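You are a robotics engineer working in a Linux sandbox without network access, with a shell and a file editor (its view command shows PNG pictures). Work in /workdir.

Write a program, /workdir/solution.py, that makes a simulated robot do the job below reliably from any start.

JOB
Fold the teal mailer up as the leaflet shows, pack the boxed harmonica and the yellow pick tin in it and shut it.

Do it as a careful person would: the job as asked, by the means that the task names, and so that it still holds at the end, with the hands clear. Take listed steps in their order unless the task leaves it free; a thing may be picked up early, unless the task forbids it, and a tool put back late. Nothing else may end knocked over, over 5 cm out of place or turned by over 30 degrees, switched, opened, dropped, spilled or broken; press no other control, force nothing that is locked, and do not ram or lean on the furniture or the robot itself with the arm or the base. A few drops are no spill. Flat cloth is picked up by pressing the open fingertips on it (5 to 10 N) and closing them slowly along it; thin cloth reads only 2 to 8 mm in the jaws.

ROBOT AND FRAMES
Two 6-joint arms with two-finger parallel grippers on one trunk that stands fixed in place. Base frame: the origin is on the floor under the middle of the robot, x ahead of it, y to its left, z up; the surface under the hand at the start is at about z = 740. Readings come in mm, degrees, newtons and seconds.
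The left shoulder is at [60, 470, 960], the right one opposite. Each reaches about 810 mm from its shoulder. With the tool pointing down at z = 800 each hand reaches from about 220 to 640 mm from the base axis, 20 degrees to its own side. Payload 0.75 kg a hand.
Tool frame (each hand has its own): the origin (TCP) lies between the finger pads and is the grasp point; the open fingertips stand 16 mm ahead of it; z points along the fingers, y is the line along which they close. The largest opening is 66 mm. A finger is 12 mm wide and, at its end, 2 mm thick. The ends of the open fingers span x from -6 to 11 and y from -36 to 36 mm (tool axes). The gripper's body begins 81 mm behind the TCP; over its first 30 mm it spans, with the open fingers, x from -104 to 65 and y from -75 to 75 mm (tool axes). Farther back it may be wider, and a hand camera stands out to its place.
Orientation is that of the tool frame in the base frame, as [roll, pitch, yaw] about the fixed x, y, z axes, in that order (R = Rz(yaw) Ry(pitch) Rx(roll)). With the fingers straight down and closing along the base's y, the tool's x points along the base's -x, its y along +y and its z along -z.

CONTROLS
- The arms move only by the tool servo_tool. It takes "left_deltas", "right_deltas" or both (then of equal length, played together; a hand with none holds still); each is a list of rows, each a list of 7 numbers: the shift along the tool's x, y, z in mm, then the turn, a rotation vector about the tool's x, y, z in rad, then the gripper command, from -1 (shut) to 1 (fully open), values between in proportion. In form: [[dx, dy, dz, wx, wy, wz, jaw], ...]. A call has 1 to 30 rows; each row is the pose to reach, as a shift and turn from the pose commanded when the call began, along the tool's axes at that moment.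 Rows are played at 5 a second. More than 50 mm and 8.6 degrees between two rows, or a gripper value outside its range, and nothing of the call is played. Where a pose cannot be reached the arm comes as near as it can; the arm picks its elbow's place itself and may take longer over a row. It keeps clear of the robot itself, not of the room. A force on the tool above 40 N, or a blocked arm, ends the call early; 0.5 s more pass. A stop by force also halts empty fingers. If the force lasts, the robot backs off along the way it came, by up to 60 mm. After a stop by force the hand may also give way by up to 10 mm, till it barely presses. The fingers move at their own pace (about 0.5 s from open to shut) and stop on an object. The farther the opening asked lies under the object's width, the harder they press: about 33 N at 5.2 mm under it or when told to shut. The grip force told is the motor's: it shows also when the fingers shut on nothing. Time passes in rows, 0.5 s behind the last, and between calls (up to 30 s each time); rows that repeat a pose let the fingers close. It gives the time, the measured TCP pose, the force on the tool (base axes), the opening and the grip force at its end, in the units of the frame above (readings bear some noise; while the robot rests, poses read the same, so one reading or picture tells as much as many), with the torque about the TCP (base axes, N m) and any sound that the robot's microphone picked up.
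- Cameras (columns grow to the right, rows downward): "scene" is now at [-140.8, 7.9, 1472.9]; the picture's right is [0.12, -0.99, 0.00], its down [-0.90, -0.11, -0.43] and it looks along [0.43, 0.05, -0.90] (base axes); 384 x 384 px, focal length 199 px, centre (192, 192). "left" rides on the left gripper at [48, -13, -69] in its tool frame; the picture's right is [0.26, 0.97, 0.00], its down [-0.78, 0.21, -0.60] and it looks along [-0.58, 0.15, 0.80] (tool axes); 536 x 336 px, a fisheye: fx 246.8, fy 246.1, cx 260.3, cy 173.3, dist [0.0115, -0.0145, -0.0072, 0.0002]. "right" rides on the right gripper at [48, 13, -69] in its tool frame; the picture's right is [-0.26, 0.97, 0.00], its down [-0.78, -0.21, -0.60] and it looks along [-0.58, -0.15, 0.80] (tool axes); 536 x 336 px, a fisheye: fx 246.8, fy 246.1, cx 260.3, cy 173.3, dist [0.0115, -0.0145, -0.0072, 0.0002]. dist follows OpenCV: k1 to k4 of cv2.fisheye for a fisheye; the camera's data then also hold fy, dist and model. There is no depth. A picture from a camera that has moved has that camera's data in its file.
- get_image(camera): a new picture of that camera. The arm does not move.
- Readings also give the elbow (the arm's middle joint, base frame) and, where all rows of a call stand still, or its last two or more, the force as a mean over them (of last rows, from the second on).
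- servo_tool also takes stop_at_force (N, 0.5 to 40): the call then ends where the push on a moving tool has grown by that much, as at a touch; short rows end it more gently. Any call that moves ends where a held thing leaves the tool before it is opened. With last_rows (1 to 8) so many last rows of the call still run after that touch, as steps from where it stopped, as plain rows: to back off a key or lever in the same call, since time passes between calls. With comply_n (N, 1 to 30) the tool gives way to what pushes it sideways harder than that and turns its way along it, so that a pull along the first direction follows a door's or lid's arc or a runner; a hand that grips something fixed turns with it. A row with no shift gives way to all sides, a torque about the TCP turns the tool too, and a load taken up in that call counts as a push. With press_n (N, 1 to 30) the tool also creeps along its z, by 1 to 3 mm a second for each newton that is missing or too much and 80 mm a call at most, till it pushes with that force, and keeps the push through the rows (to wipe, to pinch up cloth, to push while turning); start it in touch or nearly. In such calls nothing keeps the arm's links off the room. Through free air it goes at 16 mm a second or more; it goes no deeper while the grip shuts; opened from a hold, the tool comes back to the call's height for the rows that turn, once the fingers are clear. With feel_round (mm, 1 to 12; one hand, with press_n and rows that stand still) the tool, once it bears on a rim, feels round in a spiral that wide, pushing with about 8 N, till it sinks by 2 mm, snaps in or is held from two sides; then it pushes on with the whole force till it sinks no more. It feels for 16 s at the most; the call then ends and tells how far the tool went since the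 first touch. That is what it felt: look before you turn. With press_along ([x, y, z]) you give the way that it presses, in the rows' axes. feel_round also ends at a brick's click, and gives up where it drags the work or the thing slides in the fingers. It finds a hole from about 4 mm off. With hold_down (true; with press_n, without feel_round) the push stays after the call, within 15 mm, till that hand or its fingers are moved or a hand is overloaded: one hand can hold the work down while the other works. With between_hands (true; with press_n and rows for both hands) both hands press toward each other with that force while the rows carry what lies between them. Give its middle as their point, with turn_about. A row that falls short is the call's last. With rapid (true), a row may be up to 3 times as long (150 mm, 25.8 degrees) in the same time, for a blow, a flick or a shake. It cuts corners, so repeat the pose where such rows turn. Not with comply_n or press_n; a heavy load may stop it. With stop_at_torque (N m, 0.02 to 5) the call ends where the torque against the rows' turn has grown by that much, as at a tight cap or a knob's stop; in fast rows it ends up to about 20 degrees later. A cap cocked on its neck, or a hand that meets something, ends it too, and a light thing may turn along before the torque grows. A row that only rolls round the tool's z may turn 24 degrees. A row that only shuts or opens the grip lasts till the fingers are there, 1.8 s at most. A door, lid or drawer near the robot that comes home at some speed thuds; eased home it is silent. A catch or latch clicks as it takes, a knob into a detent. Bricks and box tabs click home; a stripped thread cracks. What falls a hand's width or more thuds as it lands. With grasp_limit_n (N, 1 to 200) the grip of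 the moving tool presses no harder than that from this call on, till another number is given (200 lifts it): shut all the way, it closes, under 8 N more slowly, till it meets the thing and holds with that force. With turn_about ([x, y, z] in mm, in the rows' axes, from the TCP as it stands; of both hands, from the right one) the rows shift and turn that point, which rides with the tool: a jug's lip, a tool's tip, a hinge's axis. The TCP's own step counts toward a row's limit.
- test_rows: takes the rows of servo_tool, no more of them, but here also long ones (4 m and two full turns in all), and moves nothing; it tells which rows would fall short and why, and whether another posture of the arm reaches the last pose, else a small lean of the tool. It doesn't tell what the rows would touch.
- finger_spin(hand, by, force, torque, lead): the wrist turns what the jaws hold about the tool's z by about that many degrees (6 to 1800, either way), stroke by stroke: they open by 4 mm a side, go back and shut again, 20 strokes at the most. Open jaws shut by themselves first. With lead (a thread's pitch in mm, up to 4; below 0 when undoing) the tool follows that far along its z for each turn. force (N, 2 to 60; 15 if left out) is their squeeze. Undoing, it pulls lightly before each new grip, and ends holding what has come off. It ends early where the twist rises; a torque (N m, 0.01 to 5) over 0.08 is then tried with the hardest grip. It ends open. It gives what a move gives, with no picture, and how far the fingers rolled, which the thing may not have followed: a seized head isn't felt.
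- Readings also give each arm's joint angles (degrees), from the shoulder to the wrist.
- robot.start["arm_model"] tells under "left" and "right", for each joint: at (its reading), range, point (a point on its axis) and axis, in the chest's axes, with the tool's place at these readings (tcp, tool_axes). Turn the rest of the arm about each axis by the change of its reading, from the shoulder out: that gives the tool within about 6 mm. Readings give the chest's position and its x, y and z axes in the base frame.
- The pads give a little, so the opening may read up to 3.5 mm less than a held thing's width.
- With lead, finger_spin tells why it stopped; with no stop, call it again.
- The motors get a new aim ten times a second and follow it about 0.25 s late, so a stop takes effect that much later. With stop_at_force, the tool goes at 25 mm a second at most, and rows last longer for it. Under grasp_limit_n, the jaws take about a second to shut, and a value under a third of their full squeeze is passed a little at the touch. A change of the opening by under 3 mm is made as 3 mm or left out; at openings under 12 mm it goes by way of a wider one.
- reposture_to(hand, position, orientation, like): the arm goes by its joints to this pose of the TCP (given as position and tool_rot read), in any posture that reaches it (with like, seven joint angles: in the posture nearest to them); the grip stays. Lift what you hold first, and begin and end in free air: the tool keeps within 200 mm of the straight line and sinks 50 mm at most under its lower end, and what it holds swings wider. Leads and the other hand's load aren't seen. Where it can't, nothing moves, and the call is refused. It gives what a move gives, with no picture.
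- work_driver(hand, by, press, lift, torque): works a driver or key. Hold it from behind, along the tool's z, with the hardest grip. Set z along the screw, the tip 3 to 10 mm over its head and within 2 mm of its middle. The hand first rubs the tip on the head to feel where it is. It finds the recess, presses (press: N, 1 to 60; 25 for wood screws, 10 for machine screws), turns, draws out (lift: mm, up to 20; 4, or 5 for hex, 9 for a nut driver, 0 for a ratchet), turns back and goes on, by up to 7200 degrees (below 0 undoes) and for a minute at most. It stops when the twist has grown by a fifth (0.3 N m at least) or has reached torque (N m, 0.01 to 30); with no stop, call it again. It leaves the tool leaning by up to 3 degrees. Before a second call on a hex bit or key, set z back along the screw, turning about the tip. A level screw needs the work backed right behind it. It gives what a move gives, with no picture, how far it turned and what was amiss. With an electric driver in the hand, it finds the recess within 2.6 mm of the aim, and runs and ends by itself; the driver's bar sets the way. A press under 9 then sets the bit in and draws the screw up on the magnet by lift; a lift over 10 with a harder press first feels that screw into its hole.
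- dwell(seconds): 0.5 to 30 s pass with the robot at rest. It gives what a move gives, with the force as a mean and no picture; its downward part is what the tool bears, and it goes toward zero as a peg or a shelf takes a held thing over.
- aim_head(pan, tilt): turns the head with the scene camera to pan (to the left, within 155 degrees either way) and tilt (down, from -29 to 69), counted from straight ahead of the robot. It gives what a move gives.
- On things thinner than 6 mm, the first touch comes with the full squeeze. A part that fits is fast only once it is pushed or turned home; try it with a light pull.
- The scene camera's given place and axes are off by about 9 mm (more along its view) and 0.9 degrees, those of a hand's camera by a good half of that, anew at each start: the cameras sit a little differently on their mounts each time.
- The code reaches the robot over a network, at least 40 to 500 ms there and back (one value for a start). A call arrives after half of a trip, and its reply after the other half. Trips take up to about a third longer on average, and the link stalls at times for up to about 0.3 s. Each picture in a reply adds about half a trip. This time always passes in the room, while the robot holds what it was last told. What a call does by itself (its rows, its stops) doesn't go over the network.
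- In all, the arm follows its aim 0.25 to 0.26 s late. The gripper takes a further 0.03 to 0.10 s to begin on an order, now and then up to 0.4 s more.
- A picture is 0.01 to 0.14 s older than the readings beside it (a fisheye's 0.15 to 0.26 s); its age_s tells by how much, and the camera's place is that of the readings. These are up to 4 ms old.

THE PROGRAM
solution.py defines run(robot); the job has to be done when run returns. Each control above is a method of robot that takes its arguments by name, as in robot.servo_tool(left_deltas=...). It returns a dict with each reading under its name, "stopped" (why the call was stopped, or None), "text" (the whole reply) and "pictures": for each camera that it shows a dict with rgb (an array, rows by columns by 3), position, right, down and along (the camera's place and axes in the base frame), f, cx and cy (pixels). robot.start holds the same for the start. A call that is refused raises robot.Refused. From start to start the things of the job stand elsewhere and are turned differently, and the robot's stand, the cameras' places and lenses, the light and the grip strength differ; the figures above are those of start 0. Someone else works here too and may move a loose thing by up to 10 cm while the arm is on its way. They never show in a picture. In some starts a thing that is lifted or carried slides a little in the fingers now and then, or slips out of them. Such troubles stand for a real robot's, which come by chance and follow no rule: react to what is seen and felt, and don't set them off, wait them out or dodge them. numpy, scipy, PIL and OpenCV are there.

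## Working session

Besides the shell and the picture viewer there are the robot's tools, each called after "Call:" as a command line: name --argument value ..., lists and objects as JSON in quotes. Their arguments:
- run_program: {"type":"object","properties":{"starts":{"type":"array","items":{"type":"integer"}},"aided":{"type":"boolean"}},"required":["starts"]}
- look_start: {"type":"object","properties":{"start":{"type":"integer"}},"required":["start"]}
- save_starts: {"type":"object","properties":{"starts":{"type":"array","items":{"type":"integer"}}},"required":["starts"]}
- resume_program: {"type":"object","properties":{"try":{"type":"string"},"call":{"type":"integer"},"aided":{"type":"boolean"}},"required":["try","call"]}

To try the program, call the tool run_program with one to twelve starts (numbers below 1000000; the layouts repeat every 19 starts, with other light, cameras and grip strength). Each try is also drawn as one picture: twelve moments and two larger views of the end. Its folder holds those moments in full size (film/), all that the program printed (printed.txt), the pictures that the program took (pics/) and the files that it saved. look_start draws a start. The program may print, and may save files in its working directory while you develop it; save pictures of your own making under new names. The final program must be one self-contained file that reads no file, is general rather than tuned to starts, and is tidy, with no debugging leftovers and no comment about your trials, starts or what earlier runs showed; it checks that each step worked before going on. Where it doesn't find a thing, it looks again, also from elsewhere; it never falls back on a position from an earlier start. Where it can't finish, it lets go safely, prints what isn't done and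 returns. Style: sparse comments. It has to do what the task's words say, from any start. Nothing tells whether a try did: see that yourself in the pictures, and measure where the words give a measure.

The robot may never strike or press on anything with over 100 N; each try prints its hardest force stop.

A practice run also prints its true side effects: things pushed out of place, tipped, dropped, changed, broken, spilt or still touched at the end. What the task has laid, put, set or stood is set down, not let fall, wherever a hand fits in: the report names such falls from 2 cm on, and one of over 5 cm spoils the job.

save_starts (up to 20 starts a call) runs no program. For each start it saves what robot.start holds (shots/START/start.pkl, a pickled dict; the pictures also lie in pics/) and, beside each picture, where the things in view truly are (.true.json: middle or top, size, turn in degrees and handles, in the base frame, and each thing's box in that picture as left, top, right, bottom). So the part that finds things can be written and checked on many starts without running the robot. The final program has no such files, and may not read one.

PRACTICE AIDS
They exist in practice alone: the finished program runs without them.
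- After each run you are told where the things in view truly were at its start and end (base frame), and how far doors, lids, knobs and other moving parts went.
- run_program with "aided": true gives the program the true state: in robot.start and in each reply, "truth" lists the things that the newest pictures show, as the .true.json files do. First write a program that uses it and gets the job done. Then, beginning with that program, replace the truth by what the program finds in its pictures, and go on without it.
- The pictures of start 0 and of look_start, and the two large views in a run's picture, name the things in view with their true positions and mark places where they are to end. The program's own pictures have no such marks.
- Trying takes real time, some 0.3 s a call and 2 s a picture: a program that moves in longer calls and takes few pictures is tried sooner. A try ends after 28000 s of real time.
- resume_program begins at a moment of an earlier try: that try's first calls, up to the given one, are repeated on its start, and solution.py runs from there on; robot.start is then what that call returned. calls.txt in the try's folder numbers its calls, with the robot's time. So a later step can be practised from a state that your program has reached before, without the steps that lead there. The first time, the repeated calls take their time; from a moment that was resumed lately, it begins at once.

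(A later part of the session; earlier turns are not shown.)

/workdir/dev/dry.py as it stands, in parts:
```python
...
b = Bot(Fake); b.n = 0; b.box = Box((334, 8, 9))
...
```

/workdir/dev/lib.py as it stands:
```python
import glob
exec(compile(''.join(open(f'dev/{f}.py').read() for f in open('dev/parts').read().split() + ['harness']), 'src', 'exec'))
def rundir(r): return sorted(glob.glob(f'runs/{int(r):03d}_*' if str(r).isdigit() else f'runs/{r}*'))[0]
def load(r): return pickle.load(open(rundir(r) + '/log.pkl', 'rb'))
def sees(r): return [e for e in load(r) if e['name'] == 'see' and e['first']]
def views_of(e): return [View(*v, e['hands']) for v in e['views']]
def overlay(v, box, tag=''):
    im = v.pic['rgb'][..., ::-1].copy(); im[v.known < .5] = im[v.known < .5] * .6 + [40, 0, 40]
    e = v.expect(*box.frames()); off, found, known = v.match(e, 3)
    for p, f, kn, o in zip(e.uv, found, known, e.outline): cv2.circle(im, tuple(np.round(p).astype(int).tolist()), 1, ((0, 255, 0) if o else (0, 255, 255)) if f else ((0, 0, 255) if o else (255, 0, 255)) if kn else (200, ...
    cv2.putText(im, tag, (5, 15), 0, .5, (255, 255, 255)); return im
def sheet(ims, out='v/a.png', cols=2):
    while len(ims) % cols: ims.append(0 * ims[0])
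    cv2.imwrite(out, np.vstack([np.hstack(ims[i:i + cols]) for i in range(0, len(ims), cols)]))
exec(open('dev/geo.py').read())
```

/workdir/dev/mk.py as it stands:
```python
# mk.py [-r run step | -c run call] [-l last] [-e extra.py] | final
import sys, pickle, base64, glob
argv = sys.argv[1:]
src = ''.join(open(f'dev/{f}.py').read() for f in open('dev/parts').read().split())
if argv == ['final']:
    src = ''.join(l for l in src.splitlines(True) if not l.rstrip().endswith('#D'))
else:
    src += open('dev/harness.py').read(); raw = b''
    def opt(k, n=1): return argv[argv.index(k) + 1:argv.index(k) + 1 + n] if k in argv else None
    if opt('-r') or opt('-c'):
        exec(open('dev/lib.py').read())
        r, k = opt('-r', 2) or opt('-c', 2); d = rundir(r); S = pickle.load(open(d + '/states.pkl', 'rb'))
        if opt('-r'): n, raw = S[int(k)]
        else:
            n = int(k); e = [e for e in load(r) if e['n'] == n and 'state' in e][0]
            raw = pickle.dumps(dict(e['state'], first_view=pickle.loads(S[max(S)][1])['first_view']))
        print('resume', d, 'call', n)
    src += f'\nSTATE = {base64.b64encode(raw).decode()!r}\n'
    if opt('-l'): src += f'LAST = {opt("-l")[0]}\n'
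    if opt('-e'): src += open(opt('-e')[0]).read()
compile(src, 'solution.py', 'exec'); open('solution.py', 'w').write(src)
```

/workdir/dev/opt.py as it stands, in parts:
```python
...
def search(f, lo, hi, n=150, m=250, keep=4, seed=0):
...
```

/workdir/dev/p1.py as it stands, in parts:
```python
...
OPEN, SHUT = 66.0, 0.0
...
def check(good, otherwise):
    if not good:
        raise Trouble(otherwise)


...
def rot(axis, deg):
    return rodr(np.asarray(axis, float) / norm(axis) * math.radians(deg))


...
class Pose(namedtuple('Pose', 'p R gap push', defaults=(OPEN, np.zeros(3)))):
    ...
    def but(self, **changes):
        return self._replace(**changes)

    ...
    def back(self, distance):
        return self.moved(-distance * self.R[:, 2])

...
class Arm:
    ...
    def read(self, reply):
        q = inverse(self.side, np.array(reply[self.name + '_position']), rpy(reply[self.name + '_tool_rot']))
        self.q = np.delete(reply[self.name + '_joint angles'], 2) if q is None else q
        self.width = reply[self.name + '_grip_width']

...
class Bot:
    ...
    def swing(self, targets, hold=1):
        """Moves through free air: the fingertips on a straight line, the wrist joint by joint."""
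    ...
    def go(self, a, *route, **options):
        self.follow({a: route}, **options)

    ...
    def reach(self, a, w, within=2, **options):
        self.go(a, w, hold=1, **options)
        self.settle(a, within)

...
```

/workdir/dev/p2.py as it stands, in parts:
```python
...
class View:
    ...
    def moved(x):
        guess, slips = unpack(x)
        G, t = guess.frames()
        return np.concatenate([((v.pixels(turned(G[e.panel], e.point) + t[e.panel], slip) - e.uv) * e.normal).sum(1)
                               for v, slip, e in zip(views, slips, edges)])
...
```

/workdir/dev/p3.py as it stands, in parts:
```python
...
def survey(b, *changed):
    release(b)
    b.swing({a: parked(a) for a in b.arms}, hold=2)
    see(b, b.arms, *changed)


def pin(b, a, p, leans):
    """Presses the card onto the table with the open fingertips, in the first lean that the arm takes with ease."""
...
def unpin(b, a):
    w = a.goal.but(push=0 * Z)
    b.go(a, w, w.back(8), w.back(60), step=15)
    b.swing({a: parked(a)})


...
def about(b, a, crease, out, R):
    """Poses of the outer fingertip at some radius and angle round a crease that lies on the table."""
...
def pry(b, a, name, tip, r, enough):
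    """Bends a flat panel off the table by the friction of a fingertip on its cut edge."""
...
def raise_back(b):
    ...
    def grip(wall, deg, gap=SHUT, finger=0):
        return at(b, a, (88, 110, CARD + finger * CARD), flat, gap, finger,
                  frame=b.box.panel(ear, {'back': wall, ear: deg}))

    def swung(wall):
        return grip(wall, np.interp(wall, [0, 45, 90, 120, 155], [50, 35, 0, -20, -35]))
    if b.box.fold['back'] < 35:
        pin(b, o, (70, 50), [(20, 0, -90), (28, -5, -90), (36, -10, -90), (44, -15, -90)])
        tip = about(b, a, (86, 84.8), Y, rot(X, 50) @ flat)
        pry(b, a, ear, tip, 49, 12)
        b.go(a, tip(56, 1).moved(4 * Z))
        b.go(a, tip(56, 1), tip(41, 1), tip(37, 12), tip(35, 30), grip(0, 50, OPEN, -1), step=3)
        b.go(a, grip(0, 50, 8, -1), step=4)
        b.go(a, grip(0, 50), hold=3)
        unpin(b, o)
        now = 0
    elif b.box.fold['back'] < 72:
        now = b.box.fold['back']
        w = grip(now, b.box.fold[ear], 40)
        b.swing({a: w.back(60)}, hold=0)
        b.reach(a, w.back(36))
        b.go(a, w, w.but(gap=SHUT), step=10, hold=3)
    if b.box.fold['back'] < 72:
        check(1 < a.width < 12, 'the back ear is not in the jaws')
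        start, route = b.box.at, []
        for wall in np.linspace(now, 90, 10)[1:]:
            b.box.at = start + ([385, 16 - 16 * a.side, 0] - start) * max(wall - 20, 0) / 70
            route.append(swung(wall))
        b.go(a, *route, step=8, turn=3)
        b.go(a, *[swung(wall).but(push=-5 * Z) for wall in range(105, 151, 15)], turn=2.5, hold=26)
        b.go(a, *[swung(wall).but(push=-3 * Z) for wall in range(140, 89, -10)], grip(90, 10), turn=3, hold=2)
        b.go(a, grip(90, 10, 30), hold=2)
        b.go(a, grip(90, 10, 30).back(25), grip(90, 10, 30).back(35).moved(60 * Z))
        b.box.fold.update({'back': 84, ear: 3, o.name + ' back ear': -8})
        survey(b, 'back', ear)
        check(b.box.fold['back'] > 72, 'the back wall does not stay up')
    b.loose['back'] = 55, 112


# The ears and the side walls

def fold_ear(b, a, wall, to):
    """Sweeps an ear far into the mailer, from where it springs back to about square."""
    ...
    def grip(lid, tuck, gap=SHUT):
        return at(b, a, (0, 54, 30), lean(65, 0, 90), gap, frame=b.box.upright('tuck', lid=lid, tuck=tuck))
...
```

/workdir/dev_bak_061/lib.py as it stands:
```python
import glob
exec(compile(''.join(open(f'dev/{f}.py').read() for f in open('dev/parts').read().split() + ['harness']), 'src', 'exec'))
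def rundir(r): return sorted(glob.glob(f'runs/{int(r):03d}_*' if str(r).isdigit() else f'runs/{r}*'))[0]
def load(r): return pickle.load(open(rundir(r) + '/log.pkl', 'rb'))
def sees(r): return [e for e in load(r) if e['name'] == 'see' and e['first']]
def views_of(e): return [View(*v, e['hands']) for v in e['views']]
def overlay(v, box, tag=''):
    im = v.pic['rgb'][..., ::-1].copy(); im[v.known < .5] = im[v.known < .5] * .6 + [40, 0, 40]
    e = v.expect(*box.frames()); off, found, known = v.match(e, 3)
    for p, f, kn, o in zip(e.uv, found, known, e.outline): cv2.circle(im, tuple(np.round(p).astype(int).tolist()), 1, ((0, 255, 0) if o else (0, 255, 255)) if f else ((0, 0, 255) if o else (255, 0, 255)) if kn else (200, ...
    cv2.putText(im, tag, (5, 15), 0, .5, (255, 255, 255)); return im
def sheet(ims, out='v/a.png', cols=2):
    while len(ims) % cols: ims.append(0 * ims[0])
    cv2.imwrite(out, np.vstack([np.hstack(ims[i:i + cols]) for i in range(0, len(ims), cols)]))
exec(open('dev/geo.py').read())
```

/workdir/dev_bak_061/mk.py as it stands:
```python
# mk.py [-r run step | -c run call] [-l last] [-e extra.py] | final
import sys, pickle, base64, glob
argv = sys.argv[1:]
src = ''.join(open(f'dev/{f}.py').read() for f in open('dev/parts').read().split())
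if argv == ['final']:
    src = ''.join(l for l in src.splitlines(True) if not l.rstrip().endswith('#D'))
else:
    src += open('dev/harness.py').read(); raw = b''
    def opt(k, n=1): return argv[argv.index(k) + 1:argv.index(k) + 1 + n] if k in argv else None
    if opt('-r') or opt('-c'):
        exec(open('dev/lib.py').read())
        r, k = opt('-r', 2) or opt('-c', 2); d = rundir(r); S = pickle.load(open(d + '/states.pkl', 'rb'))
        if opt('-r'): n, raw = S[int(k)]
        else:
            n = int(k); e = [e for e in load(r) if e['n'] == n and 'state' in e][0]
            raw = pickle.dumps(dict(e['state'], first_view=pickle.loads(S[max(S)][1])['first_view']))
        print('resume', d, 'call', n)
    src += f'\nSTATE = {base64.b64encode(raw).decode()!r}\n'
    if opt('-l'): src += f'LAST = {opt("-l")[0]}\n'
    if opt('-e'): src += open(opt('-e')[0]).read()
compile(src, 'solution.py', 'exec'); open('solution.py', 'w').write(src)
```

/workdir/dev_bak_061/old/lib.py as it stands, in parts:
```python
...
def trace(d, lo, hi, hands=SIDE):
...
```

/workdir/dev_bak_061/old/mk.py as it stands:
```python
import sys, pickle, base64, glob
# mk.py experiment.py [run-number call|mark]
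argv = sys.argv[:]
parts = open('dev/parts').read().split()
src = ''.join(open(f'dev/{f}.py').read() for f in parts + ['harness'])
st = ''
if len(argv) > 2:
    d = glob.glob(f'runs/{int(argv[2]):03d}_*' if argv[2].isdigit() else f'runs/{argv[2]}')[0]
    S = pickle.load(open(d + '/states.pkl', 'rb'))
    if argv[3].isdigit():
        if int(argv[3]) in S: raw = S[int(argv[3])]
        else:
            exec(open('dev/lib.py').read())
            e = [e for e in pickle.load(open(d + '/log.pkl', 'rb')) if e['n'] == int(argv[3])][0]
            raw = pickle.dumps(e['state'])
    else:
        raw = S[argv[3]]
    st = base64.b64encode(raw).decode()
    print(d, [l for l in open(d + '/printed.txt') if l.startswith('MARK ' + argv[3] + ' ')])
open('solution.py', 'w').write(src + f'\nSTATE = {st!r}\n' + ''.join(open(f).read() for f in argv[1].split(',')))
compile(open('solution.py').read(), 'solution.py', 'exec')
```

```bash
cd /workdir && cat > dev/tb.py <<'E'
exec(open('dev/lib.py').read())
import re
for r in sys.argv[1:]:
  for d in sorted(glob.glob(f'runs/{r}*')):
    T={}; out=[]; step=-1; mx=0; drags=0
    for l in open(d+'/trace.txt'):
        if l.startswith('=='):
            step=int(l.split()[1])
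            if step in (3,4,5,6,7): out.append(f"|{step}: B{T.get('B')} F{T.get('F')}"+(f" max{mx}" if step==3 else ''))
            continue
        if not l[0].isdigit(): continue
        for k,v in re.findall(r' ([A-Za-z]+)=(-?\d+)(?=\s)',l): T[k]=int(v)
        mx=max(mx,T.get('B',0))
        if 'right_back' in l and ' pic' not in l: last=T['B']; rb=True
        if 'roll_side' in l and 'click' in l:
            s='R' if step==5 else 'L'; out.append(f"click(B{T['B']} t{T[s+'t']} n{drags})"); drags=0
        if 'roll_side' in l and re.search(r' e[-\d]+,[-\d]+,-(1[3-9]|2\d) w9',l): drags+=1
    print(d[5:],*out)
E
python3 dev/tb.py 059 060 061 064
```

```text
059_start20 |3: B84 F87 max146 |4: B71 F90 |5: B70 F89 click(B87 t80 n0) |6: B87 F89 click(B89 t81 n1) |7: B89 F90
059_start21 |3: B84 F87 max146 |4: B72 F90 |5: B70 F90 click(B86 t80 n0) |6: B88 F90 click(B89 t80 n0) |7: B89 F90
059_start22 |3: B84 F88 max146 |4: B70 F89 |5: B70 F89 click(B88 t81 n0) |6: B88 F90 click(B89 t81 n1) |7: B89 F90
059_start24 |3: B85 F87 max146 |4: B71 F90 |5: B69 F89 click(B88 t81 n0) |6: B88 F90 click(B89 t82 n1) |7: B89 F90
059_start27 |3: B84 F87 max145 |4: B69 F90 |5: B71 F90 click(B88 t80 n0) |6: B88 F90 click(B89 t81 n1) |7: B89 F90
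059_start35 |3: B83 F86 max144 |4: B69 F88 |5: B69 F89 click(B88 t82 n0) |6: B88 F90 click(B89 t80 n1) |7: B89 F90
060_start26 |3: B84 F87 max146 |4: B72 F89 |5: B68 F90 click(B87 t80 n0) |6: B87 F90 click(B89 t81 n0) |7: B89 F90
060_start27 |3: B84 F87 max145 |4: B71 F89 |5: B71 F89 click(B87 t82 n0) |6: B87 F90 click(B90 t81 n1) |7: B90 F90
060_start31 |3: B84 F85 max146 |4: B73 F89 |5: B72 F89 click(B87 t80 n0) |6: B88 F90 click(B88 t81 n0) |7: B89 F90
060_start35 |3: B83 F86 max144 |4: B70 F89 |5: B69 F89 click(B88 t81 n0) |6: B88 F90 click(B89 t81 n1) |7: B89 F90
061_start19 |3: B84 F85 max146 |4: B71 F89 |5: B70 F90 click(B88 t82 n0) |6: B88 F90 click(B89 t81 n1) |7: B89 F90
061_start23 |3: B85 F86 max146 |4: B71 F89 |5: B70 F89 click(B87 t81 n0) |6: B87 F90 click(B89 t81 n1) |7: B89 F90
061_start25 |3: B84 F86 max146 |4: B72 F90 |5: B69 F90 click(B87 t82 n0) |6: B87 F90 click(B89 t82 n1) |7: B89 F90
061_start28 |3: B84 F85 max146 |4: B72 F89 |5: B70 F90 click(B87 t81 n0) |6: B87 F90 click(B89 t82 n0) |7: B89 F90
061_start30 |3: B84 F86 max146 |4: B72 F90 |5: B66 F89 click(B87 t80 n0) |6: B87 F90 click(B88 t81 n0) |7: B89 F90
061_start32
061_start36 |3: B76 F86 max140 |4: B68 F89 |5: B68 F90 |6: B88 F90 click(B89 t81 n0) |7: B89 F90
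061_start37 |3: B84 F85 max146 |4: B70 F90 |5: B69 F89 click(B87 t81 n0) |6: B87 F90 click(B89 t82 n1) |7: B89 F90
064_start21 |3: B84 F87 max146 |4: B72 F89 |5: B71 F90 click(B88 t80 n0) |6: B88 F91 click(B89 t81 n1) |7: B89 F91
064_start29 |3: B84 F86 max145 |4: B73 F89 |5: B70 F89 click(B87 t82 n0) |6: B87 F91 click(B89 t81 n0) |7: B89 F91
064_start32 |3: B84 F86 max146 |4: B71 F90 |5: B70 F90 click(B88 t81 n0) |6: B88 F91 click(B89 t81 n1) |7: B89 F91
064_start33 |3: B80 F87 max140 |4: B69 F89 |5: B68 F89 click(B87 t80 n18) |6: B88 F90 click(B89 t82 n1) |7: B89 F90
064_start34 |3: B84 F86 max145 |4: B71 F89 |5: B70 F89 click(B87 t83 n0) |6: B87 F90 click(B89 t81 n1) |7: B89 F90
064_start37 |3: B84 F85 max146 |4: B72 F88 |5: B72 F89 click(B88 t82 n0) |6: B88 F90 click(B89 t82 n0) |7: B89 F90
```

```bash
cd /workdir && awk '/^== 2/{f=1} /^== 5/{f=0} f' runs/064_start33/trace.txt | grep -E 'raise_back|fold_ear:|insist|==' | grep -E 'B=|==' | cut -c1-150; awk '/^== 5/{f=1} /^== 7/{f=0} f' runs/064_start33/trace.txt | sed -n '/^47[0-9]/,/^499/p' | grep -E 'roll_side|press_top' | cut -c1-150 | head -14
```

```text
== 2 raise the back wall (after call 114)
143 raise_back:1153 l30:12,110,40 w2.0 B=52 Lbe=31 box=348/-4/11/1/1 lid=-3 tuck=-1
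144 raise_back:1153 l18:52,106,40 e-1,-4,4 w2.0 B=85 Lbe=16 box=355/15/-16/2/1
145 raise_back:1154 l30:36,108,32 w2.0 B=140 Lbe=-24 Rbe=-6 box=355/14/-14/0/0
147 raise_back:1155 l30:57,110,40 w2.0 B=91 Lbe=3 Li=2 Lo=3 Lt=8 Rbe=-1 box=392/-7/3/32/13
149 raise_back:1156 l3:52,108,39 e3,-1,3 w30.0 B=80 Li=1 Lo=0 Lt=1 box=395/-4/7/0/0
== 3 fold the left ears in (after call 154)
174 fold_ear:1178 l30:35,57,28 w0.0 B=70 Lbe=139 box=386/15/-14/0/0
175 fold_ear:1178 l2:40,53,28 e5,-1,4 w0.0 B=69 Lbe=147
== 4 fold the right ears in (after call 192)
212 fold_ear:1178 r2:39,-53,27 e0,2,3 w0.0 B=68 Rbe=155
470 roll_side:1255 r4:-1,-84,28 e4,1,-1 w22.2 Ri=101 Rt=67 box=392/51/-18/1/0
471 roll_side:1255 r4:0,-84,33 e5,1,3 w15.2 Ri=103 box=391/50/-18/1/0
472 roll_side:1257 r8:1,-84,34 e6,1,3 w8.6 Ri=111 Rt=69 box=393/52/-18/1/0
473 roll_side:1258 r11:0,-85,32 e5,0,1 w8.6 Ri=108 Rt=72 box=393/51/-18/1/0
474 roll_side:1257 r13:1,-85,33 e6,0,2 w8.6 B=82 box=393/51/-18/2/0
475 roll_side:1258 r12:-7,-93,9 e-2,-8,-22 w9.4 B=87 Ri=100 Rt=80 box=387/45/-19/2/1 TEXT ['heard: click, click']
476 roll_side:1262 r9:-2,-85,25 e3,0,0 w24.2 Rt=78 box=390/47/-18/2/1
477 roll_side:1263 r6:-5,-84,79 e0,0,-1 w24.2
478 press_top:1268 r1:-4,-84,79 e1,-1,-1 w0.0
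479 press_top:1269 r4:-4,-83,75 e1,0,1 w0.0
480 press_top:1271 r9:-5,-83,62 e0,0,-3 w0.0 B=88 Ri=97 Rt=82 box=390/47/-19/2/1
481 press_top:1272 r7:-4,-112,94 e1,2,-1 w0.0 box=390/47/-18/2/1
```

```bash
cd /workdir && for r in 064_start33 061_start36 064_start34 064_start21; do echo $r; awk '/^== 2/{f=1} /^== 3/{f=0} f' runs/$r/trace.txt | grep -E 'raise_back|see|pry:108[14]' | grep -v ' pic' | sed -E "s/TEXT.*//" | cut -c1-150 | tail -15; done
```

```text
064_start33
135 pry:1084 l8:84,121,68 e-2,-2,-1 w65.9 Lbe=17
   # see 1 far8 86/87-0 365,-20,48 jump 3,-5,0 err 6,0,1 Lfe=-7(-14) *Lbe=16(17)
137 raise_back:1135 l2:86,115,28 e0,0,-2 w65.9
138 raise_back:1136 l19:86,78,39 e-2,2,-2 w65.9 Lbe=43
139 raise_back:1137 l8:86,98,22 e-2,-1,0 w7.8 Lbe=48
140 raise_back:1138 l4:86,98,22 e-2,-3,1 w2.0 Lbe=50
143 raise_back:1153 l30:12,110,40 w2.0 B=52 Lbe=31 box=348/-4/11/1/1 lid=-3 tuck=-1
144 raise_back:1153 l18:52,106,40 e-1,-4,4 w2.0 B=85 Lbe=16 box=355/15/-16/2/1
145 raise_back:1154 l30:36,108,32 w2.0 B=140 Lbe=-24 Rbe=-6 box=355/14/-14/0/0
146 raise_back:1154 l26:35,108,31 e5,2,1 w2.0 Rbe=-10 box=353/14/-15/0/0
147 raise_back:1155 l30:57,110,40 w2.0 B=91 Lbe=3 Li=2 Lo=3 Lt=8 Rbe=-1 box=392/-7/3/32/13
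148 raise_back:1155 l3:56,110,41 e7,0,5 w2.0 box=396/-9/6/31/13
149 raise_back:1156 l3:52,108,39 e3,-1,3 w30.0 B=80 Li=1 Lo=0 Lt=1 box=395/-4/7/0/0
150 raise_back:1157 l4:42,135,114 e-2,-3,-2 w30.0 box=394/-4/8/0/0
   # see 2 far16 469/485-5 398,-3,8 jump 13,-3,8 err 4,1,0 Rfe=-9(-14) *B=79(80) *Lbe=4(4)
061_start36
   # see 1 far0 132/140-8 344,17,-45 jump 3,-4,0 err 0,2,0
   # see 1 far8 128/130-2 347,19,-44 jump 2,2,1 err 1,2,1 Rfe=-11(-16) *Rbe=18(20)
96 raise_back:1130 r2:88,-117,31 e2,-1,1 w66.0
97 raise_back:1131 r19:86,-79,40 e-2,-2,-1 w66.0 Rbe=46
98 raise_back:1132 r8:87,-99,22 e-1,0,-1 w8.8 Rbe=47
99 raise_back:1133 r4:87,-100,22 e-1,1,1 w1.6 Rbe=51
102 raise_back:1148 r30:11,-125,39 w2.0 B=53 Rbe=36 box=335/10/-2/1/0
103 raise_back:1148 r17:53,-108,42 e0,2,6 w2.0 B=85 F=86 Rbe=27 box=349/-5/26/3/1
104 raise_back:1149 r30:32,-108,31 w2.0 B=140 Lbe=-5 Rbe=-22 Rt=1 box=350/13/17/1/0
105 raise_back:1149 r26:32,-108,31 e1,-2,0 w2.0 Lbe=-8 box=349/13/17/0/0
106 raise_back:1150 r30:56,-109,43 w1.6 B=92 Rbe=4 Ri=4 Ro=3 Rt=11 box=395/36/-3/43/18
107 raise_back:1150 r3:54,-109,43 e5,1,7 w1.6 box=398/39/-6/44/18
108 raise_back:1151 r3:51,-108,41 e2,1,5 w29.6 B=76 Lbe=-1 Ri=1 Ro=0 Rt=1 box=396/34/-9/0/0
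109 raise_back:1152 r4:42,-137,116 e-2,1,0 w29.6
   # see 2 far16 482/499-3 395,38,-9 jump 10,6,-9 err -1,4,0 *B=77(76) *Rbe=3(4)
064_start34
97 pry:1084 l8:85,123,71 e-1,0,1 w65.7 Lbe=24
   # see 1 far8 119/120-1 363,-25,47 jump 2,-3,-1 err 2,-1,0 Lfe=-9(-13) *Lbe=24(24)
99 raise_back:1135 l2:85,116,30 e-1,1,0 w65.7
100 raise_back:1136 l19:87,78,41 e-1,1,0 w65.7 Lbe=46
101 raise_back:1137 l8:87,100,22 e-1,1,0 w7.2
102 raise_back:1138 l4:87,100,22 e-1,-1,1 w1.8 Lbe=50
105 raise_back:1153 l30:13,109,40 w2.4 B=54 Lbe=21 box=376/-14/22/2/2
106 raise_back:1153 l18:52,107,38 e-1,-3,2 w2.1 B=86 Lbe=-9 box=394/-10/9/3/1
107 raise_back:1154 l30:32,106,33 w3.0 B=143 Lbe=-29 Rbe=-10 box=379/1/-1/0/0 harm=438/317/750/-26/0
108 raise_back:1154 l26:31,106,33 e0,0,2 w2.1 B=145 Lbe=-30 Rbe=-20 box=375/2/-3/1/0
109 raise_back:1155 l30:51,110,36 w1.8 B=90 Lbe=1 Lo=3 Lt=1 Rbe=-8 box=392/-6/6/7/4 harm=438/318/750/-25/0
110 raise_back:1155 l3:50,110,36 e1,0,0 w1.8 Lbe=2 box=394/-7/8/8/4
111 raise_back:1156 l3:50,110,36 e1,0,0 w30.0 B=84 Lo=1 box=395/-7/8/0/0
112 raise_back:1157 l4:45,139,115 e1,1,-1 w30.0
   # see 2 far16 506/530-7 396,-9,8 jump 11,-9,8 err 1,-2,0 Rfe=-6(-13) *B=84(84) *Lbe=2(2)
064_start21
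107 pry:1084 r8:86,-120,71 e0,2,1 w66.0 Rbe=22
   # see 1 far8 123/124-0 345,15,-44 jump 0,0,0 err 7,-2,1 Rfe=-10(-16) *Rbe=21(22)
109 raise_back:1135 r2:85,-117,29 e-1,-1,-1 w66.0
110 raise_back:1136 r19:86,-78,40 e-2,-2,-1 w66.0 Rbe=44
111 raise_back:1137 r8:86,-97,22 e-2,2,-1 w8.8 Rbe=47
112 raise_back:1138 r4:86,-99,21 e-2,2,0 w1.8 Rbe=50
115 raise_back:1153 r30:9,-127,38 w2.0 B=58 Rbe=20 box=364/28/-21/1/1
116 raise_back:1153 r17:52,-108,38 e-2,2,2 w2.0 B=87 Rbe=-3 box=381/37/-4/2/1
117 raise_back:1154 r30:32,-103,33 w2.4 B=144 Lbe=-12 Rbe=-30 box=376/34/0/1/0
118 raise_back:1154 r26:31,-103,32 e0,3,2 w2.0 B=146 Lbe=-23 Rbe=-32 Ro=1 box=374/33/1/2/1
119 raise_back:1155 r30:51,-108,36 w1.8 B=90 Lbe=-9 Rbe=2 Ro=3 box=388/39/-6/6/3
120 raise_back:1155 r3:50,-107,36 e1,2,0 w1.8 box=391/41/-8/7/4
121 raise_back:1156 r3:50,-107,37 e1,3,1 w29.7 B=84 Ro=0 box=391/41/-8/0/0
122 raise_back:1157 r4:44,-135,117 e0,2,1 w29.7
   # see 2 far16 528/544-1 397,41,-8 jump 12,9,-8 err 6,0,0 Lfe=-13(-16) *B=84(84) *Rbe=1(1)
```

```bash
cd /workdir && python3 - <<'E'
s=open('dev/p3.py').read()
i,j=s.index("    def swung(wall):"),s.index("# The ears and the side walls")
s=s[:i]+'''    def swung(wall):
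        return grip(wall, np.interp(wall, [0, 45, 90, 120, 155], [50, 35, 0, -20, -35]))

    def bend(now, to):
        check(1 < a.width < 12, 'the back ear is not in the jaws')
        start, route = b.box.at, []
        for wall in np.linspace(now, 90, 10)[1:]:
            b.box.at = start + ([385, 16 - 16 * a.side, 0] - start) * max(wall - 20, 0) / 70
            route.append(swung(wall))
        b.go(a, *route, step=8, turn=3)
        b.go(a, *[swung(wall).but(push=-5 * Z) for wall in np.linspace(105, to, 4)], turn=2.5, hold=26)
        b.go(a, *[swung(wall).but(push=-3 * Z) for wall in range(140, 89, -10)], grip(90, 10), turn=3, hold=2)
        b.go(a, grip(90, 10, 30), hold=2)
        b.go(a, grip(90, 10, 30).back(25), grip(90, 10, 30).back(35).moved(60 * Z))
        b.box.fold.update({'back': 84, ear: 3, o.name + ' back ear': -8})
        survey(b, 'back', ear)
    if b.box.fold['back'] < 35:
        pin(b, o, (70, 50), [(20, 0, -90), (28, -5, -90), (36, -10, -90), (44, -15, -90)])
        tip = about(b, a, (86, 84.8), Y, rot(X, 50) @ flat)
        pry(b, a, ear, tip, 49, 12)
        b.go(a, tip(56, 1).moved(4 * Z))
        b.go(a, tip(56, 1), tip(41, 1), tip(37, 12), tip(35, 30), grip(0, 50, OPEN, -1), step=3)
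        b.go(a, grip(0, 50, 8, -1), step=4)
        b.go(a, grip(0, 50), hold=3)
        unpin(b, o)
        bend(0, 151)
    for to in (152, 155):
        if b.box.fold['back'] < 82:
            w = grip(b.box.fold['back'], b.box.fold[ear], 40)
            b.swing({a: w.back(60)}, hold=0)
            b.reach(a, w.back(36))
            b.go(a, w, w.but(gap=SHUT), step=10, hold=3)
            bend(b.box.fold['back'], to)
    check(b.box.fold['back'] > 72, 'the back wall does not stay up')
    b.loose['back'] = 55, 112


'''+s[j:]
open('dev/p3.py','w').write(s)
E
grep -n "a, o = lay_askew(b, 20)" dev/p3.py
```

```text
217:    a, o = lay_askew(b, 20)[::-1] if b.box.fold['back'] < 10 else b.arms[::1 if b.box.at[2] > 0 else -1]
```

```bash
cd /workdir && cat > /tmp/e.py <<'E'
_main = main
def main(b):
    b.step = 2; _main(b)
E
python3 dev/dry.py 'FING=True; LIM=6; steps(2,2); b.box.fold["back"]=77; b.box.at=np.array([395,-4,8.]); raise_back(b)' | tail -22; python3 dev/mk.py -r 064_start33 3 -l 5 -e /tmp/e.py
```

```text
== 2 raise the back wall
52 pin:961 r 7 {'r:f+/base': -2, 'r:f+/table': -1, 'r:f-/back': 1}
55 pry:1078 l 3 {'l:f-/left back ear': 2}
56 pry:1081 l 10 {'l:f-/left back ear': -2}
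57 pry:1083 l 22 {'l:f-/left back ear': -2}
61 pry:1081 l 10 {'l:f-/left back ear': 2}
62 pry:1083 l 22 {'l:f-/left back ear': -2}
65 raise_back:1150 l 19 {'l:f-/left back ear': -2}
68 unpin:966 r 9 {'r:f+/table': -1, 'r:f+/base': -2, 'r:f-/back': 1}
70 bend:1138 l 47 {'l:f+/left front ear': -6, 'l:f-/left front ear': -5}
78 raise_back:1160 l 8 {'l:f+/left back ear': -1, 'l:f-/left back ear': -1}
79 bend:1138 l 9 {'l:f+/left back ear': 2, 'l:f-/left back ear': -6}
80 bend:1139 l 56 {'l:f-/left back ear': -6}
81 bend:1140 l 34 {'l:f-/left back ear': -6}
82 bend:1141 l 3 {'l:f-/left back ear': -1}
83 bend:1142 l 4 {'l:f-/left back ear': 0}
resume runs/064_start33 call 154
```

Call:
resume_program --try "064_start33" --call 154 --aided true

```text
start 33: the program ran to its end; ended at 692 s after 136 calls; force stops 0; side effects: fan box front is still touched; picture: runs/065_start33/film.png
truly, at the start (base frame, mm): teal mailer middle [242.0, -2.0, 741.0], turned -90.0 degrees; boxed harmonica middle [359.0, 405.0, 750.0], turned -111.0 degrees; teal mailer inside top [246.0, -2.0, 743.0], turned -90.0 degrees; yellow pick tin middle [285.0, -280.0, 748.0], turned -90.0 degrees; teal mailer right back ear middle [325.0, -110.0, 741.0], turned to 0.0 degrees (shut 90.0, open 0.0); teal mailer left back ear middle [325.0, 107.0, 741.0], turned to 0.0 degrees (shut 90.0, open 0.0); teal mailer right outer wall middle [243.0, -121.0, 741.0], turned to -0.0 degrees (shut 90.0, open 0.0); teal mailer right wall top middle [243.0, -154.0, 741.0], turned to 0.0 degrees (shut 90.0, open 0.0); teal mailer left lid wing middle [409.0, 98.0, 741.0], turned to 0.0 degrees (shut 90.0, open 0.0); teal mailer right lid wing middle [409.0, -101.0, 741.0],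 turned to 0.0 degrees (shut 90.0, open 0.0); teal mailer right inner wall middle [243.0, -188.0, 741.0], turned to 0.0 degrees (shut 90.0, open 0.0); teal mailer left inner wall middle [242.0, 185.0, 741.0], turned to 0.0 degrees (shut 90.0, open 0.0); teal mailer left wall top middle [242.0, 151.0, 741.0], turned to 0.0 degrees (shut 90.0, open 0.0); teal mailer back wall middle [327.0, -1.0, 741.0], turned to -0.0 degrees (shut 90.0, open 0.0); teal mailer left outer wall middle [242.0, 117.0, 741.0], turned to -0.0 degrees (shut 90.0, open 0.0); teal mailer lid middle [409.0, -1.0, 741.0], turned to -0.0 degrees (shut 90.0, open 0.0)
truly, at the end (base frame, mm): teal mailer middle [387.0, 44.0, 742.0], turned -108.0 degrees; boxed harmonica middle [359.0, 405.0, 750.0], turned -111.0 degrees; teal mailer inside top [391.0, 43.0, 743.0], turned -108.0 degrees; yellow pick tin middle [285.0, -280.0, 748.0], turned -90.0 degrees; teal mailer front wall middle [336.0, 60.0, 772.0], turned to 90.3 degrees (shut 90.0, open 0.0); teal mailer left front ear middle [385.0, 135.0, 771.0], turned to 87.8 degrees (shut 90.0, open 0.0); teal mailer right lid wing middle [412.0, -69.0, 855.0], turned to 1.5 degrees (shut 90.0, open 0.0); teal mailer left back ear middle [444.0, 117.0, 772.0], turned to 83.7 degrees (shut 90.0, open 0.0); teal mailer back wall middle [439.0, 27.0, 772.0], turned to 88.0 degrees (shut 90.0, open 0.0); teal mailer right front ear middle [332.0, -28.0, 770.0], turned to 89.5 degrees (shut 90.0, open 0.0); teal mailer right wall top middle [361.0, -37.0, 802.0], turned to 94.9 degrees (shut 90.0, open 0.0); teal mailer right inner wall middle [362.0, -34.0, 772.0], turned to 85.2 degrees (shut 90.0, open 0.0); teal mailer left outer wall middle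 [424.0, 157.0, 742.0], turned to 0.6 degrees (shut 90.0, open 0.0); teal mailer right outer wall middle [360.0, -40.0, 772.0], turned to 89.6 degrees (shut 90.0, open 0.0); teal mailer lid middle [443.0, 25.0, 854.0], turned to -2.2 degrees (shut 90.0, open 0.0); teal mailer left lid wing middle [474.0, 120.0, 855.0], turned to 0.0 degrees (shut 90.0, open 0.0)
truly, parts that move: teal mailer right back ear turns from 90 (shut) to 0 (open) degrees: 0 at the start, -24.3 to 157 on the way, 89.5 at the end; teal mailer left back ear turns from 90 (shut) to 0 (open) degrees: 0 at the start, -31.4 to 144.3 on the way, 83.7 at the end; teal mailer right outer wall turns from 90 (shut) to 0 (open) degrees: -0 at the start, -0 to 90.5 on the way, 89.6 at the end; teal mailer right wall top turns from 90 (shut) to 0 (open) degrees: 0 at the start, 0 to 98.9 on the way, 94.9 at the end; teal mailer left lid wing turns from 90 (shut) to 0 (open) degrees: 0 at the start, 0 to 0 on the way, 0 at the end; teal mailer right lid wing turns from 90 (shut) to 0 (open) degrees: 0 at the start, -0.3 to 1.6 on the way, 1.5 at the end; teal mailer right inner wall turns from 90 (shut) to 0 (open) degrees: 0 at the start, 0 to 110.4 on the way, 85.2 at the end; teal mailer left inner wall turns from 90 (shut) to 0 (open) degrees: 0 at the start, 0 to 2.2 on the way, 1 at the end
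END
```

```bash
cd /workdir && d=$(ls -d runs/*_start33 | tail -1); echo $d; awk '/^== 2/{f=1} /^== 3/{f=0} f' $d/trace.txt | grep -v ' pic' | sed -E "s/TEXT.*//" | cut -c1-150; python3 dev/tb.py $(basename $d); grep -E 'right_back|roll_side' $d/trace.txt | cut -c1-140
```

```text
runs/065_start33
== 2 raise the back wall (after call 154)
155 raise_back:1158 l30:58,164,76 w39.8 B=80 BASKET=515/-438/0 F=86 Lbe=4 Lfe=-14 Li=1 Lt=1 Rbe=-1 Rfe=-14 box=394/-4/8/0/0 harm=359/405/750/-111/0 li
156 raise_back:1158 l1:61,160,70 e0,1,0 w39.8
157 raise_back:1159 l2:59,139,56 e-1,0,0 w39.8
158 raise_back:1160 l8:61,109,37 e2,-1,2 w2.0 B=78 Lbe=2 box=398/-9/10/1/0
159 bend:1138 l10:53,108,38 e-1,-2,2 w2.0 B=89 Lbe=-10 box=394/-14/10/2/1
160 bend:1139 l30:35,104,35 w2.7 B=144 Lbe=-28 Rbe=-13 box=374/-3/-3/0/0
161 bend:1139 l26:33,104,34 e4,-1,4 w2.0 B=147 Lbe=-31 Lo=2 Rbe=-24 box=372/-2/-3/3/2
162 bend:1140 l30:54,110,37 w2.0 B=90 Lbe=1 Lo=3 Lt=2 Rbe=-10 box=388/-9/4/11/5
163 bend:1140 l4:53,110,38 e4,0,2 w2.0 box=398/-13/9/11/5
164 bend:1141 l3:50,109,37 e1,-1,1 w30.0 B=86 Lo=0 Lt=1 box=398/-13/9/0/0
165 bend:1142 l4:42,136,116 e-2,-2,0 w30.0
166 survey:950 l30:-50,280,230 w65.9 r30:-57,-293,239 w65.5
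167 survey:950 l4:-56,290,239 e-1,0,-1 w65.9 r4:-57,-293,239 e-2,-3,-1 w65.5
   # see 2 far16 504/522-8 401,-12,10 jump 16,-12,10 err 3,1,1 Rfe=-4(-14) *B=84(86) *Lbe=1(1)
065_start33 |3: B86 F86 max147 |4: B75 F89 |5: B72 F89 click(B86 t80 n0)
264 right_back:1208 r17:142,-149,153 e0,2,2 w0.0
265 right_back:1209 r4:116,-103,109 e0,2,4 w0.0
268 right_back:1210 r15:56,-105,120 e3,0,-1 w0.0 B=93 Rw=2 lid=-2
269 right_back:1211 r6:137,-145,145 e2,0,0 w0.0 B=86
272 roll_side:1249 r17:-5,-206,104 e0,1,1 w49.9 box=387/46/-18/1/0
273 roll_side:1250 r3:-4,-197,58 e1,0,-1 w49.9
274 roll_side:1253 r30:-2,-72,55 w43.7 Rfe=90 Ri=9 Ro=90 Rt=87 box=387/46/-18/0/0
275 roll_side:1253 r6:1,-75,32 e6,-1,6 w31.2 Ri=47 Rt=99 box=388/47/-18/0/0
276 roll_side:1255 l1:-52,19,39 e0,1,1 w2.0
277 roll_side:1257 r4:0,-85,29 e5,0,0 w20.3 Rbe=89 Ri=66 Ro=89 Rt=95 box=386/44/-18/1/0 TEXT ['stopped in row 4 (right hand): the held thing
278 roll_side:1257 r1:-1,-85,29 e4,0,0 w20.3
279 roll_side:1257 r4:1,-84,32 e6,0,2 w16.0 F=91 Ri=92 Ro=90 Rt=77 box=388/45/-18/2/1
280 roll_side:1259 r8:3,-86,32 e8,-1,1 w8.6 Ri=110 Rt=70 box=390/47/-18/2/1
281 roll_side:1260 r11:1,-87,30 e6,-2,-1 w8.6 Ri=100 Rt=80 box=389/47/-18/1/0 TEXT ['heard: click, click']
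282 roll_side:1264 r8:2,-84,30 e7,1,5 w23.4 B=88 Ri=99 box=389/46/-18/1/0
283 roll_side:1265 r6:-7,-84,76 e-2,-1,-4 w23.4
```

```bash
cd /workdir && grep -h -E 'TROUBLE' runs/059*/trace.txt runs/06*/trace.txt | sed -E 's/row [0-9]+//; s/at [0-9]+ N.*//' | sort | uniq -c | sort -rn; echo; for d in runs/059* runs/060* runs/061* runs/064*; do echo $d $(grep -E 'put_in|holds' $d/trace.txt | grep -vE ' pic' | grep -oE '(harm|tin)=[-0-9/]+' | awk -F'[=/]' '{printf "%s%s/%s ", substr($1,1,1), $4-740, $6}') $(grep -h '# inside' $d/trace.txt | sed 's/.*inside//'); done | cut -c1-230
```

```text
     13    # TROUBLE stopped in  (right hand): the force on the tool passed its limit 
      5    # TROUBLE the pictures of the blank disagree
      4    # TROUBLE the tabs do not click
      4    # TROUBLE the mailer does not look as it should
      3    # TROUBLE stopped in  (left hand): the force on the tool passed its limit 
      3    # TROUBLE an ear does not stay in
      2    # TROUBLE the front wall has slid in the jaws
      1    # TROUBLE the wing does not stay bent
      1    # TROUBLE the pick tin has been moved
      1    # TROUBLE the blank does not follow the fingers
      1    # TROUBLE stopped in  (left hand): the arm was blocked; the commanded pose is now the measured one

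runs/059_start20 h36/0 h39/10 h90/23 h90/24 h20/22 h14/0 h13/0 harmonica 0.71 35 2 92
runs/059_start21 h39/0 h41/10 h98/24 h95/24 h24/22 h14/0 h13/0 harmonica 0.7 34 -3 89
runs/059_start22 h35/0 h34/10 h93/24 h91/24 h19/23 h13/0 harmonica 0.7 33 -1 91
runs/059_start24 h37/0 h41/10 h96/23 h93/24 h22/22 h14/0 h13/0 harmonica 0.68 30 1 92
runs/059_start27 h39/0 h39/10 h93/24 h92/24 h21/22 h14/0 h13/0 harmonica 0.78 35 -1 91
runs/059_start35 h38/1 h37/10 h94/24 h84/24 h19/23 h13/0 h13/0 harmonica 0.83 31 -4 92
runs/060_start26 h35/0 h39/10 h94/24 h91/24 h19/22 h14/0 h13/0 t34/0 t33/0 t83/8 t83/9 t11/0 harmonica 0.78 31 -4 91 pick tin 0.97 -14 1 30
runs/060_start27 h35/0 h37/10 h95/23 h94/24 h20/22 h14/0 h13/0 t38/1 t39/1 t82/8 t85/8 t14/1 t11/0 harmonica 0.78 35 -4 90 pick tin 1.0 -14 -2 30
runs/060_start31 h35/0 h38/11 h92/23 h93/24 h19/22 h13/0 t35/0 t33/0 t83/8 t84/8 t11/0 harmonica 0.73 32 -1 92 pick tin 1.0 -13 1 31
runs/060_start35 h36/0 h36/10 h92/23 h87/23 h19/22 h13/0 h13/0 t35/0 t33/0 t82/8 t81/8 t12/0 t11/0 harmonica 0.93 29 -6 92 pick tin 1.0 -15 3 30
runs/061_start19 h34/0 h36/9 h94/23 h89/23 h19/22 h13/0 h13/0 t30/0 t29/0 t77/7 t78/7 t11/0 t11/0 harmonica 0.75 30 -3 91 pick tin 0.95 -16 -3 30
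runs/061_start23 h37/0 h39/10 h93/24 h91/24 h19/23 h14/0 h13/0 t34/0 t33/0 t82/8 t84/8 t11/0 harmonica 0.57 30 1 91 pick tin 1.0 -22 -1 29
runs/061_start25 h37/0 h37/10 h94/23 h91/23 h21/22 h14/1 h13/0 t32/0 t32/0 t81/8 t82/8 t11/0 harmonica 0.85 32 -1 91 pick tin 0.87 -17 -2 35
runs/061_start28 h35/0 h37/10 h93/23 h90/24 h20/22 h13/0 t33/0 t34/0 t82/8 t76/7 t11/0 harmonica 0.77 35 -4 91 pick tin 1.0 -15 1 32
runs/061_start30 h36/1 h37/10 h93/23 h88/23 h19/22 h13/0 t33/0 t30/1 t79/8 t79/8 t11/0 harmonica 0.71 30 -3 89 pick tin 0.69 -18 4 30
runs/061_start32
runs/061_start36 h35/0 h35/9 h92/23 h87/23 h19/22 h14/0 h13/0 t33/0 t34/0 t84/8 t82/8 h13/0 t13/0 t11/0 harmonica 0.73 24 -1 90 pick tin 1.0 -15 2 31
runs/061_start37 h34/0 h38/10 h95/24 h90/24 h20/23 h14/1 h13/0 t31/0 h13/0 t31/1 h13/0 t80/8 h13/0 t79/8 h13/0 t70/7 t35/0 h13/0 t32/0 h13/0 t82/8 h13/0 t83/8 h13/0 t8/0 h13/0 harmonica 0.73 23 2 88 pick tin -0.06 26 -8 27
runs/064_start21 h37/1 h42/10 h99/24 h98/25 h25/22 h13/0 t32/0 t33/0 t83/8 t85/8 t12/1 t11/0 harmonica 0.83 30 -4 92 pick tin 1.0 -17 -1 30
runs/064_start29 h35/1 h38/10 h94/23 h93/24 h22/22 h13/0 t35/0 t36/0 t85/8 t86/8 t12/0 t11/0 harmonica 0.86 29 -4 90 pick tin 1.0 -16 1 29
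runs/064_start32 h35/0 h39/10 h93/23 h92/23 h22/22 h13/0 t35/1 t33/0 t84/8 t85/8 t13/0 t11/0 harmonica 0.86 30 -3 90 pick tin 1.0 -14 -1 30
runs/064_start33 h37/0 h40/10 h96/24 h95/24 h22/22 h13/0 t35/0 t35/0 t86/8 t82/8 t15/1 t11/0 harmonica 0.86 28 3 90 pick tin 1.0 -13 -1 29
runs/064_start34 h34/0 h38/10 h95/24 h90/24 h20/22 h13/0 t33/1 t33/0 t79/8 t78/8 t11/0 harmonica 0.78 29 -1 88 pick tin 1.0 -16 0 30
runs/064_start37 h34/0 h39/10 h92/24 h92/24 h20/22 h13/0 h13/0 t33/0 t32/0 t79/7 t79/8 t11/0 harmonica 0.75 34 0 89 pick tin 1.0 -20 0 32
```

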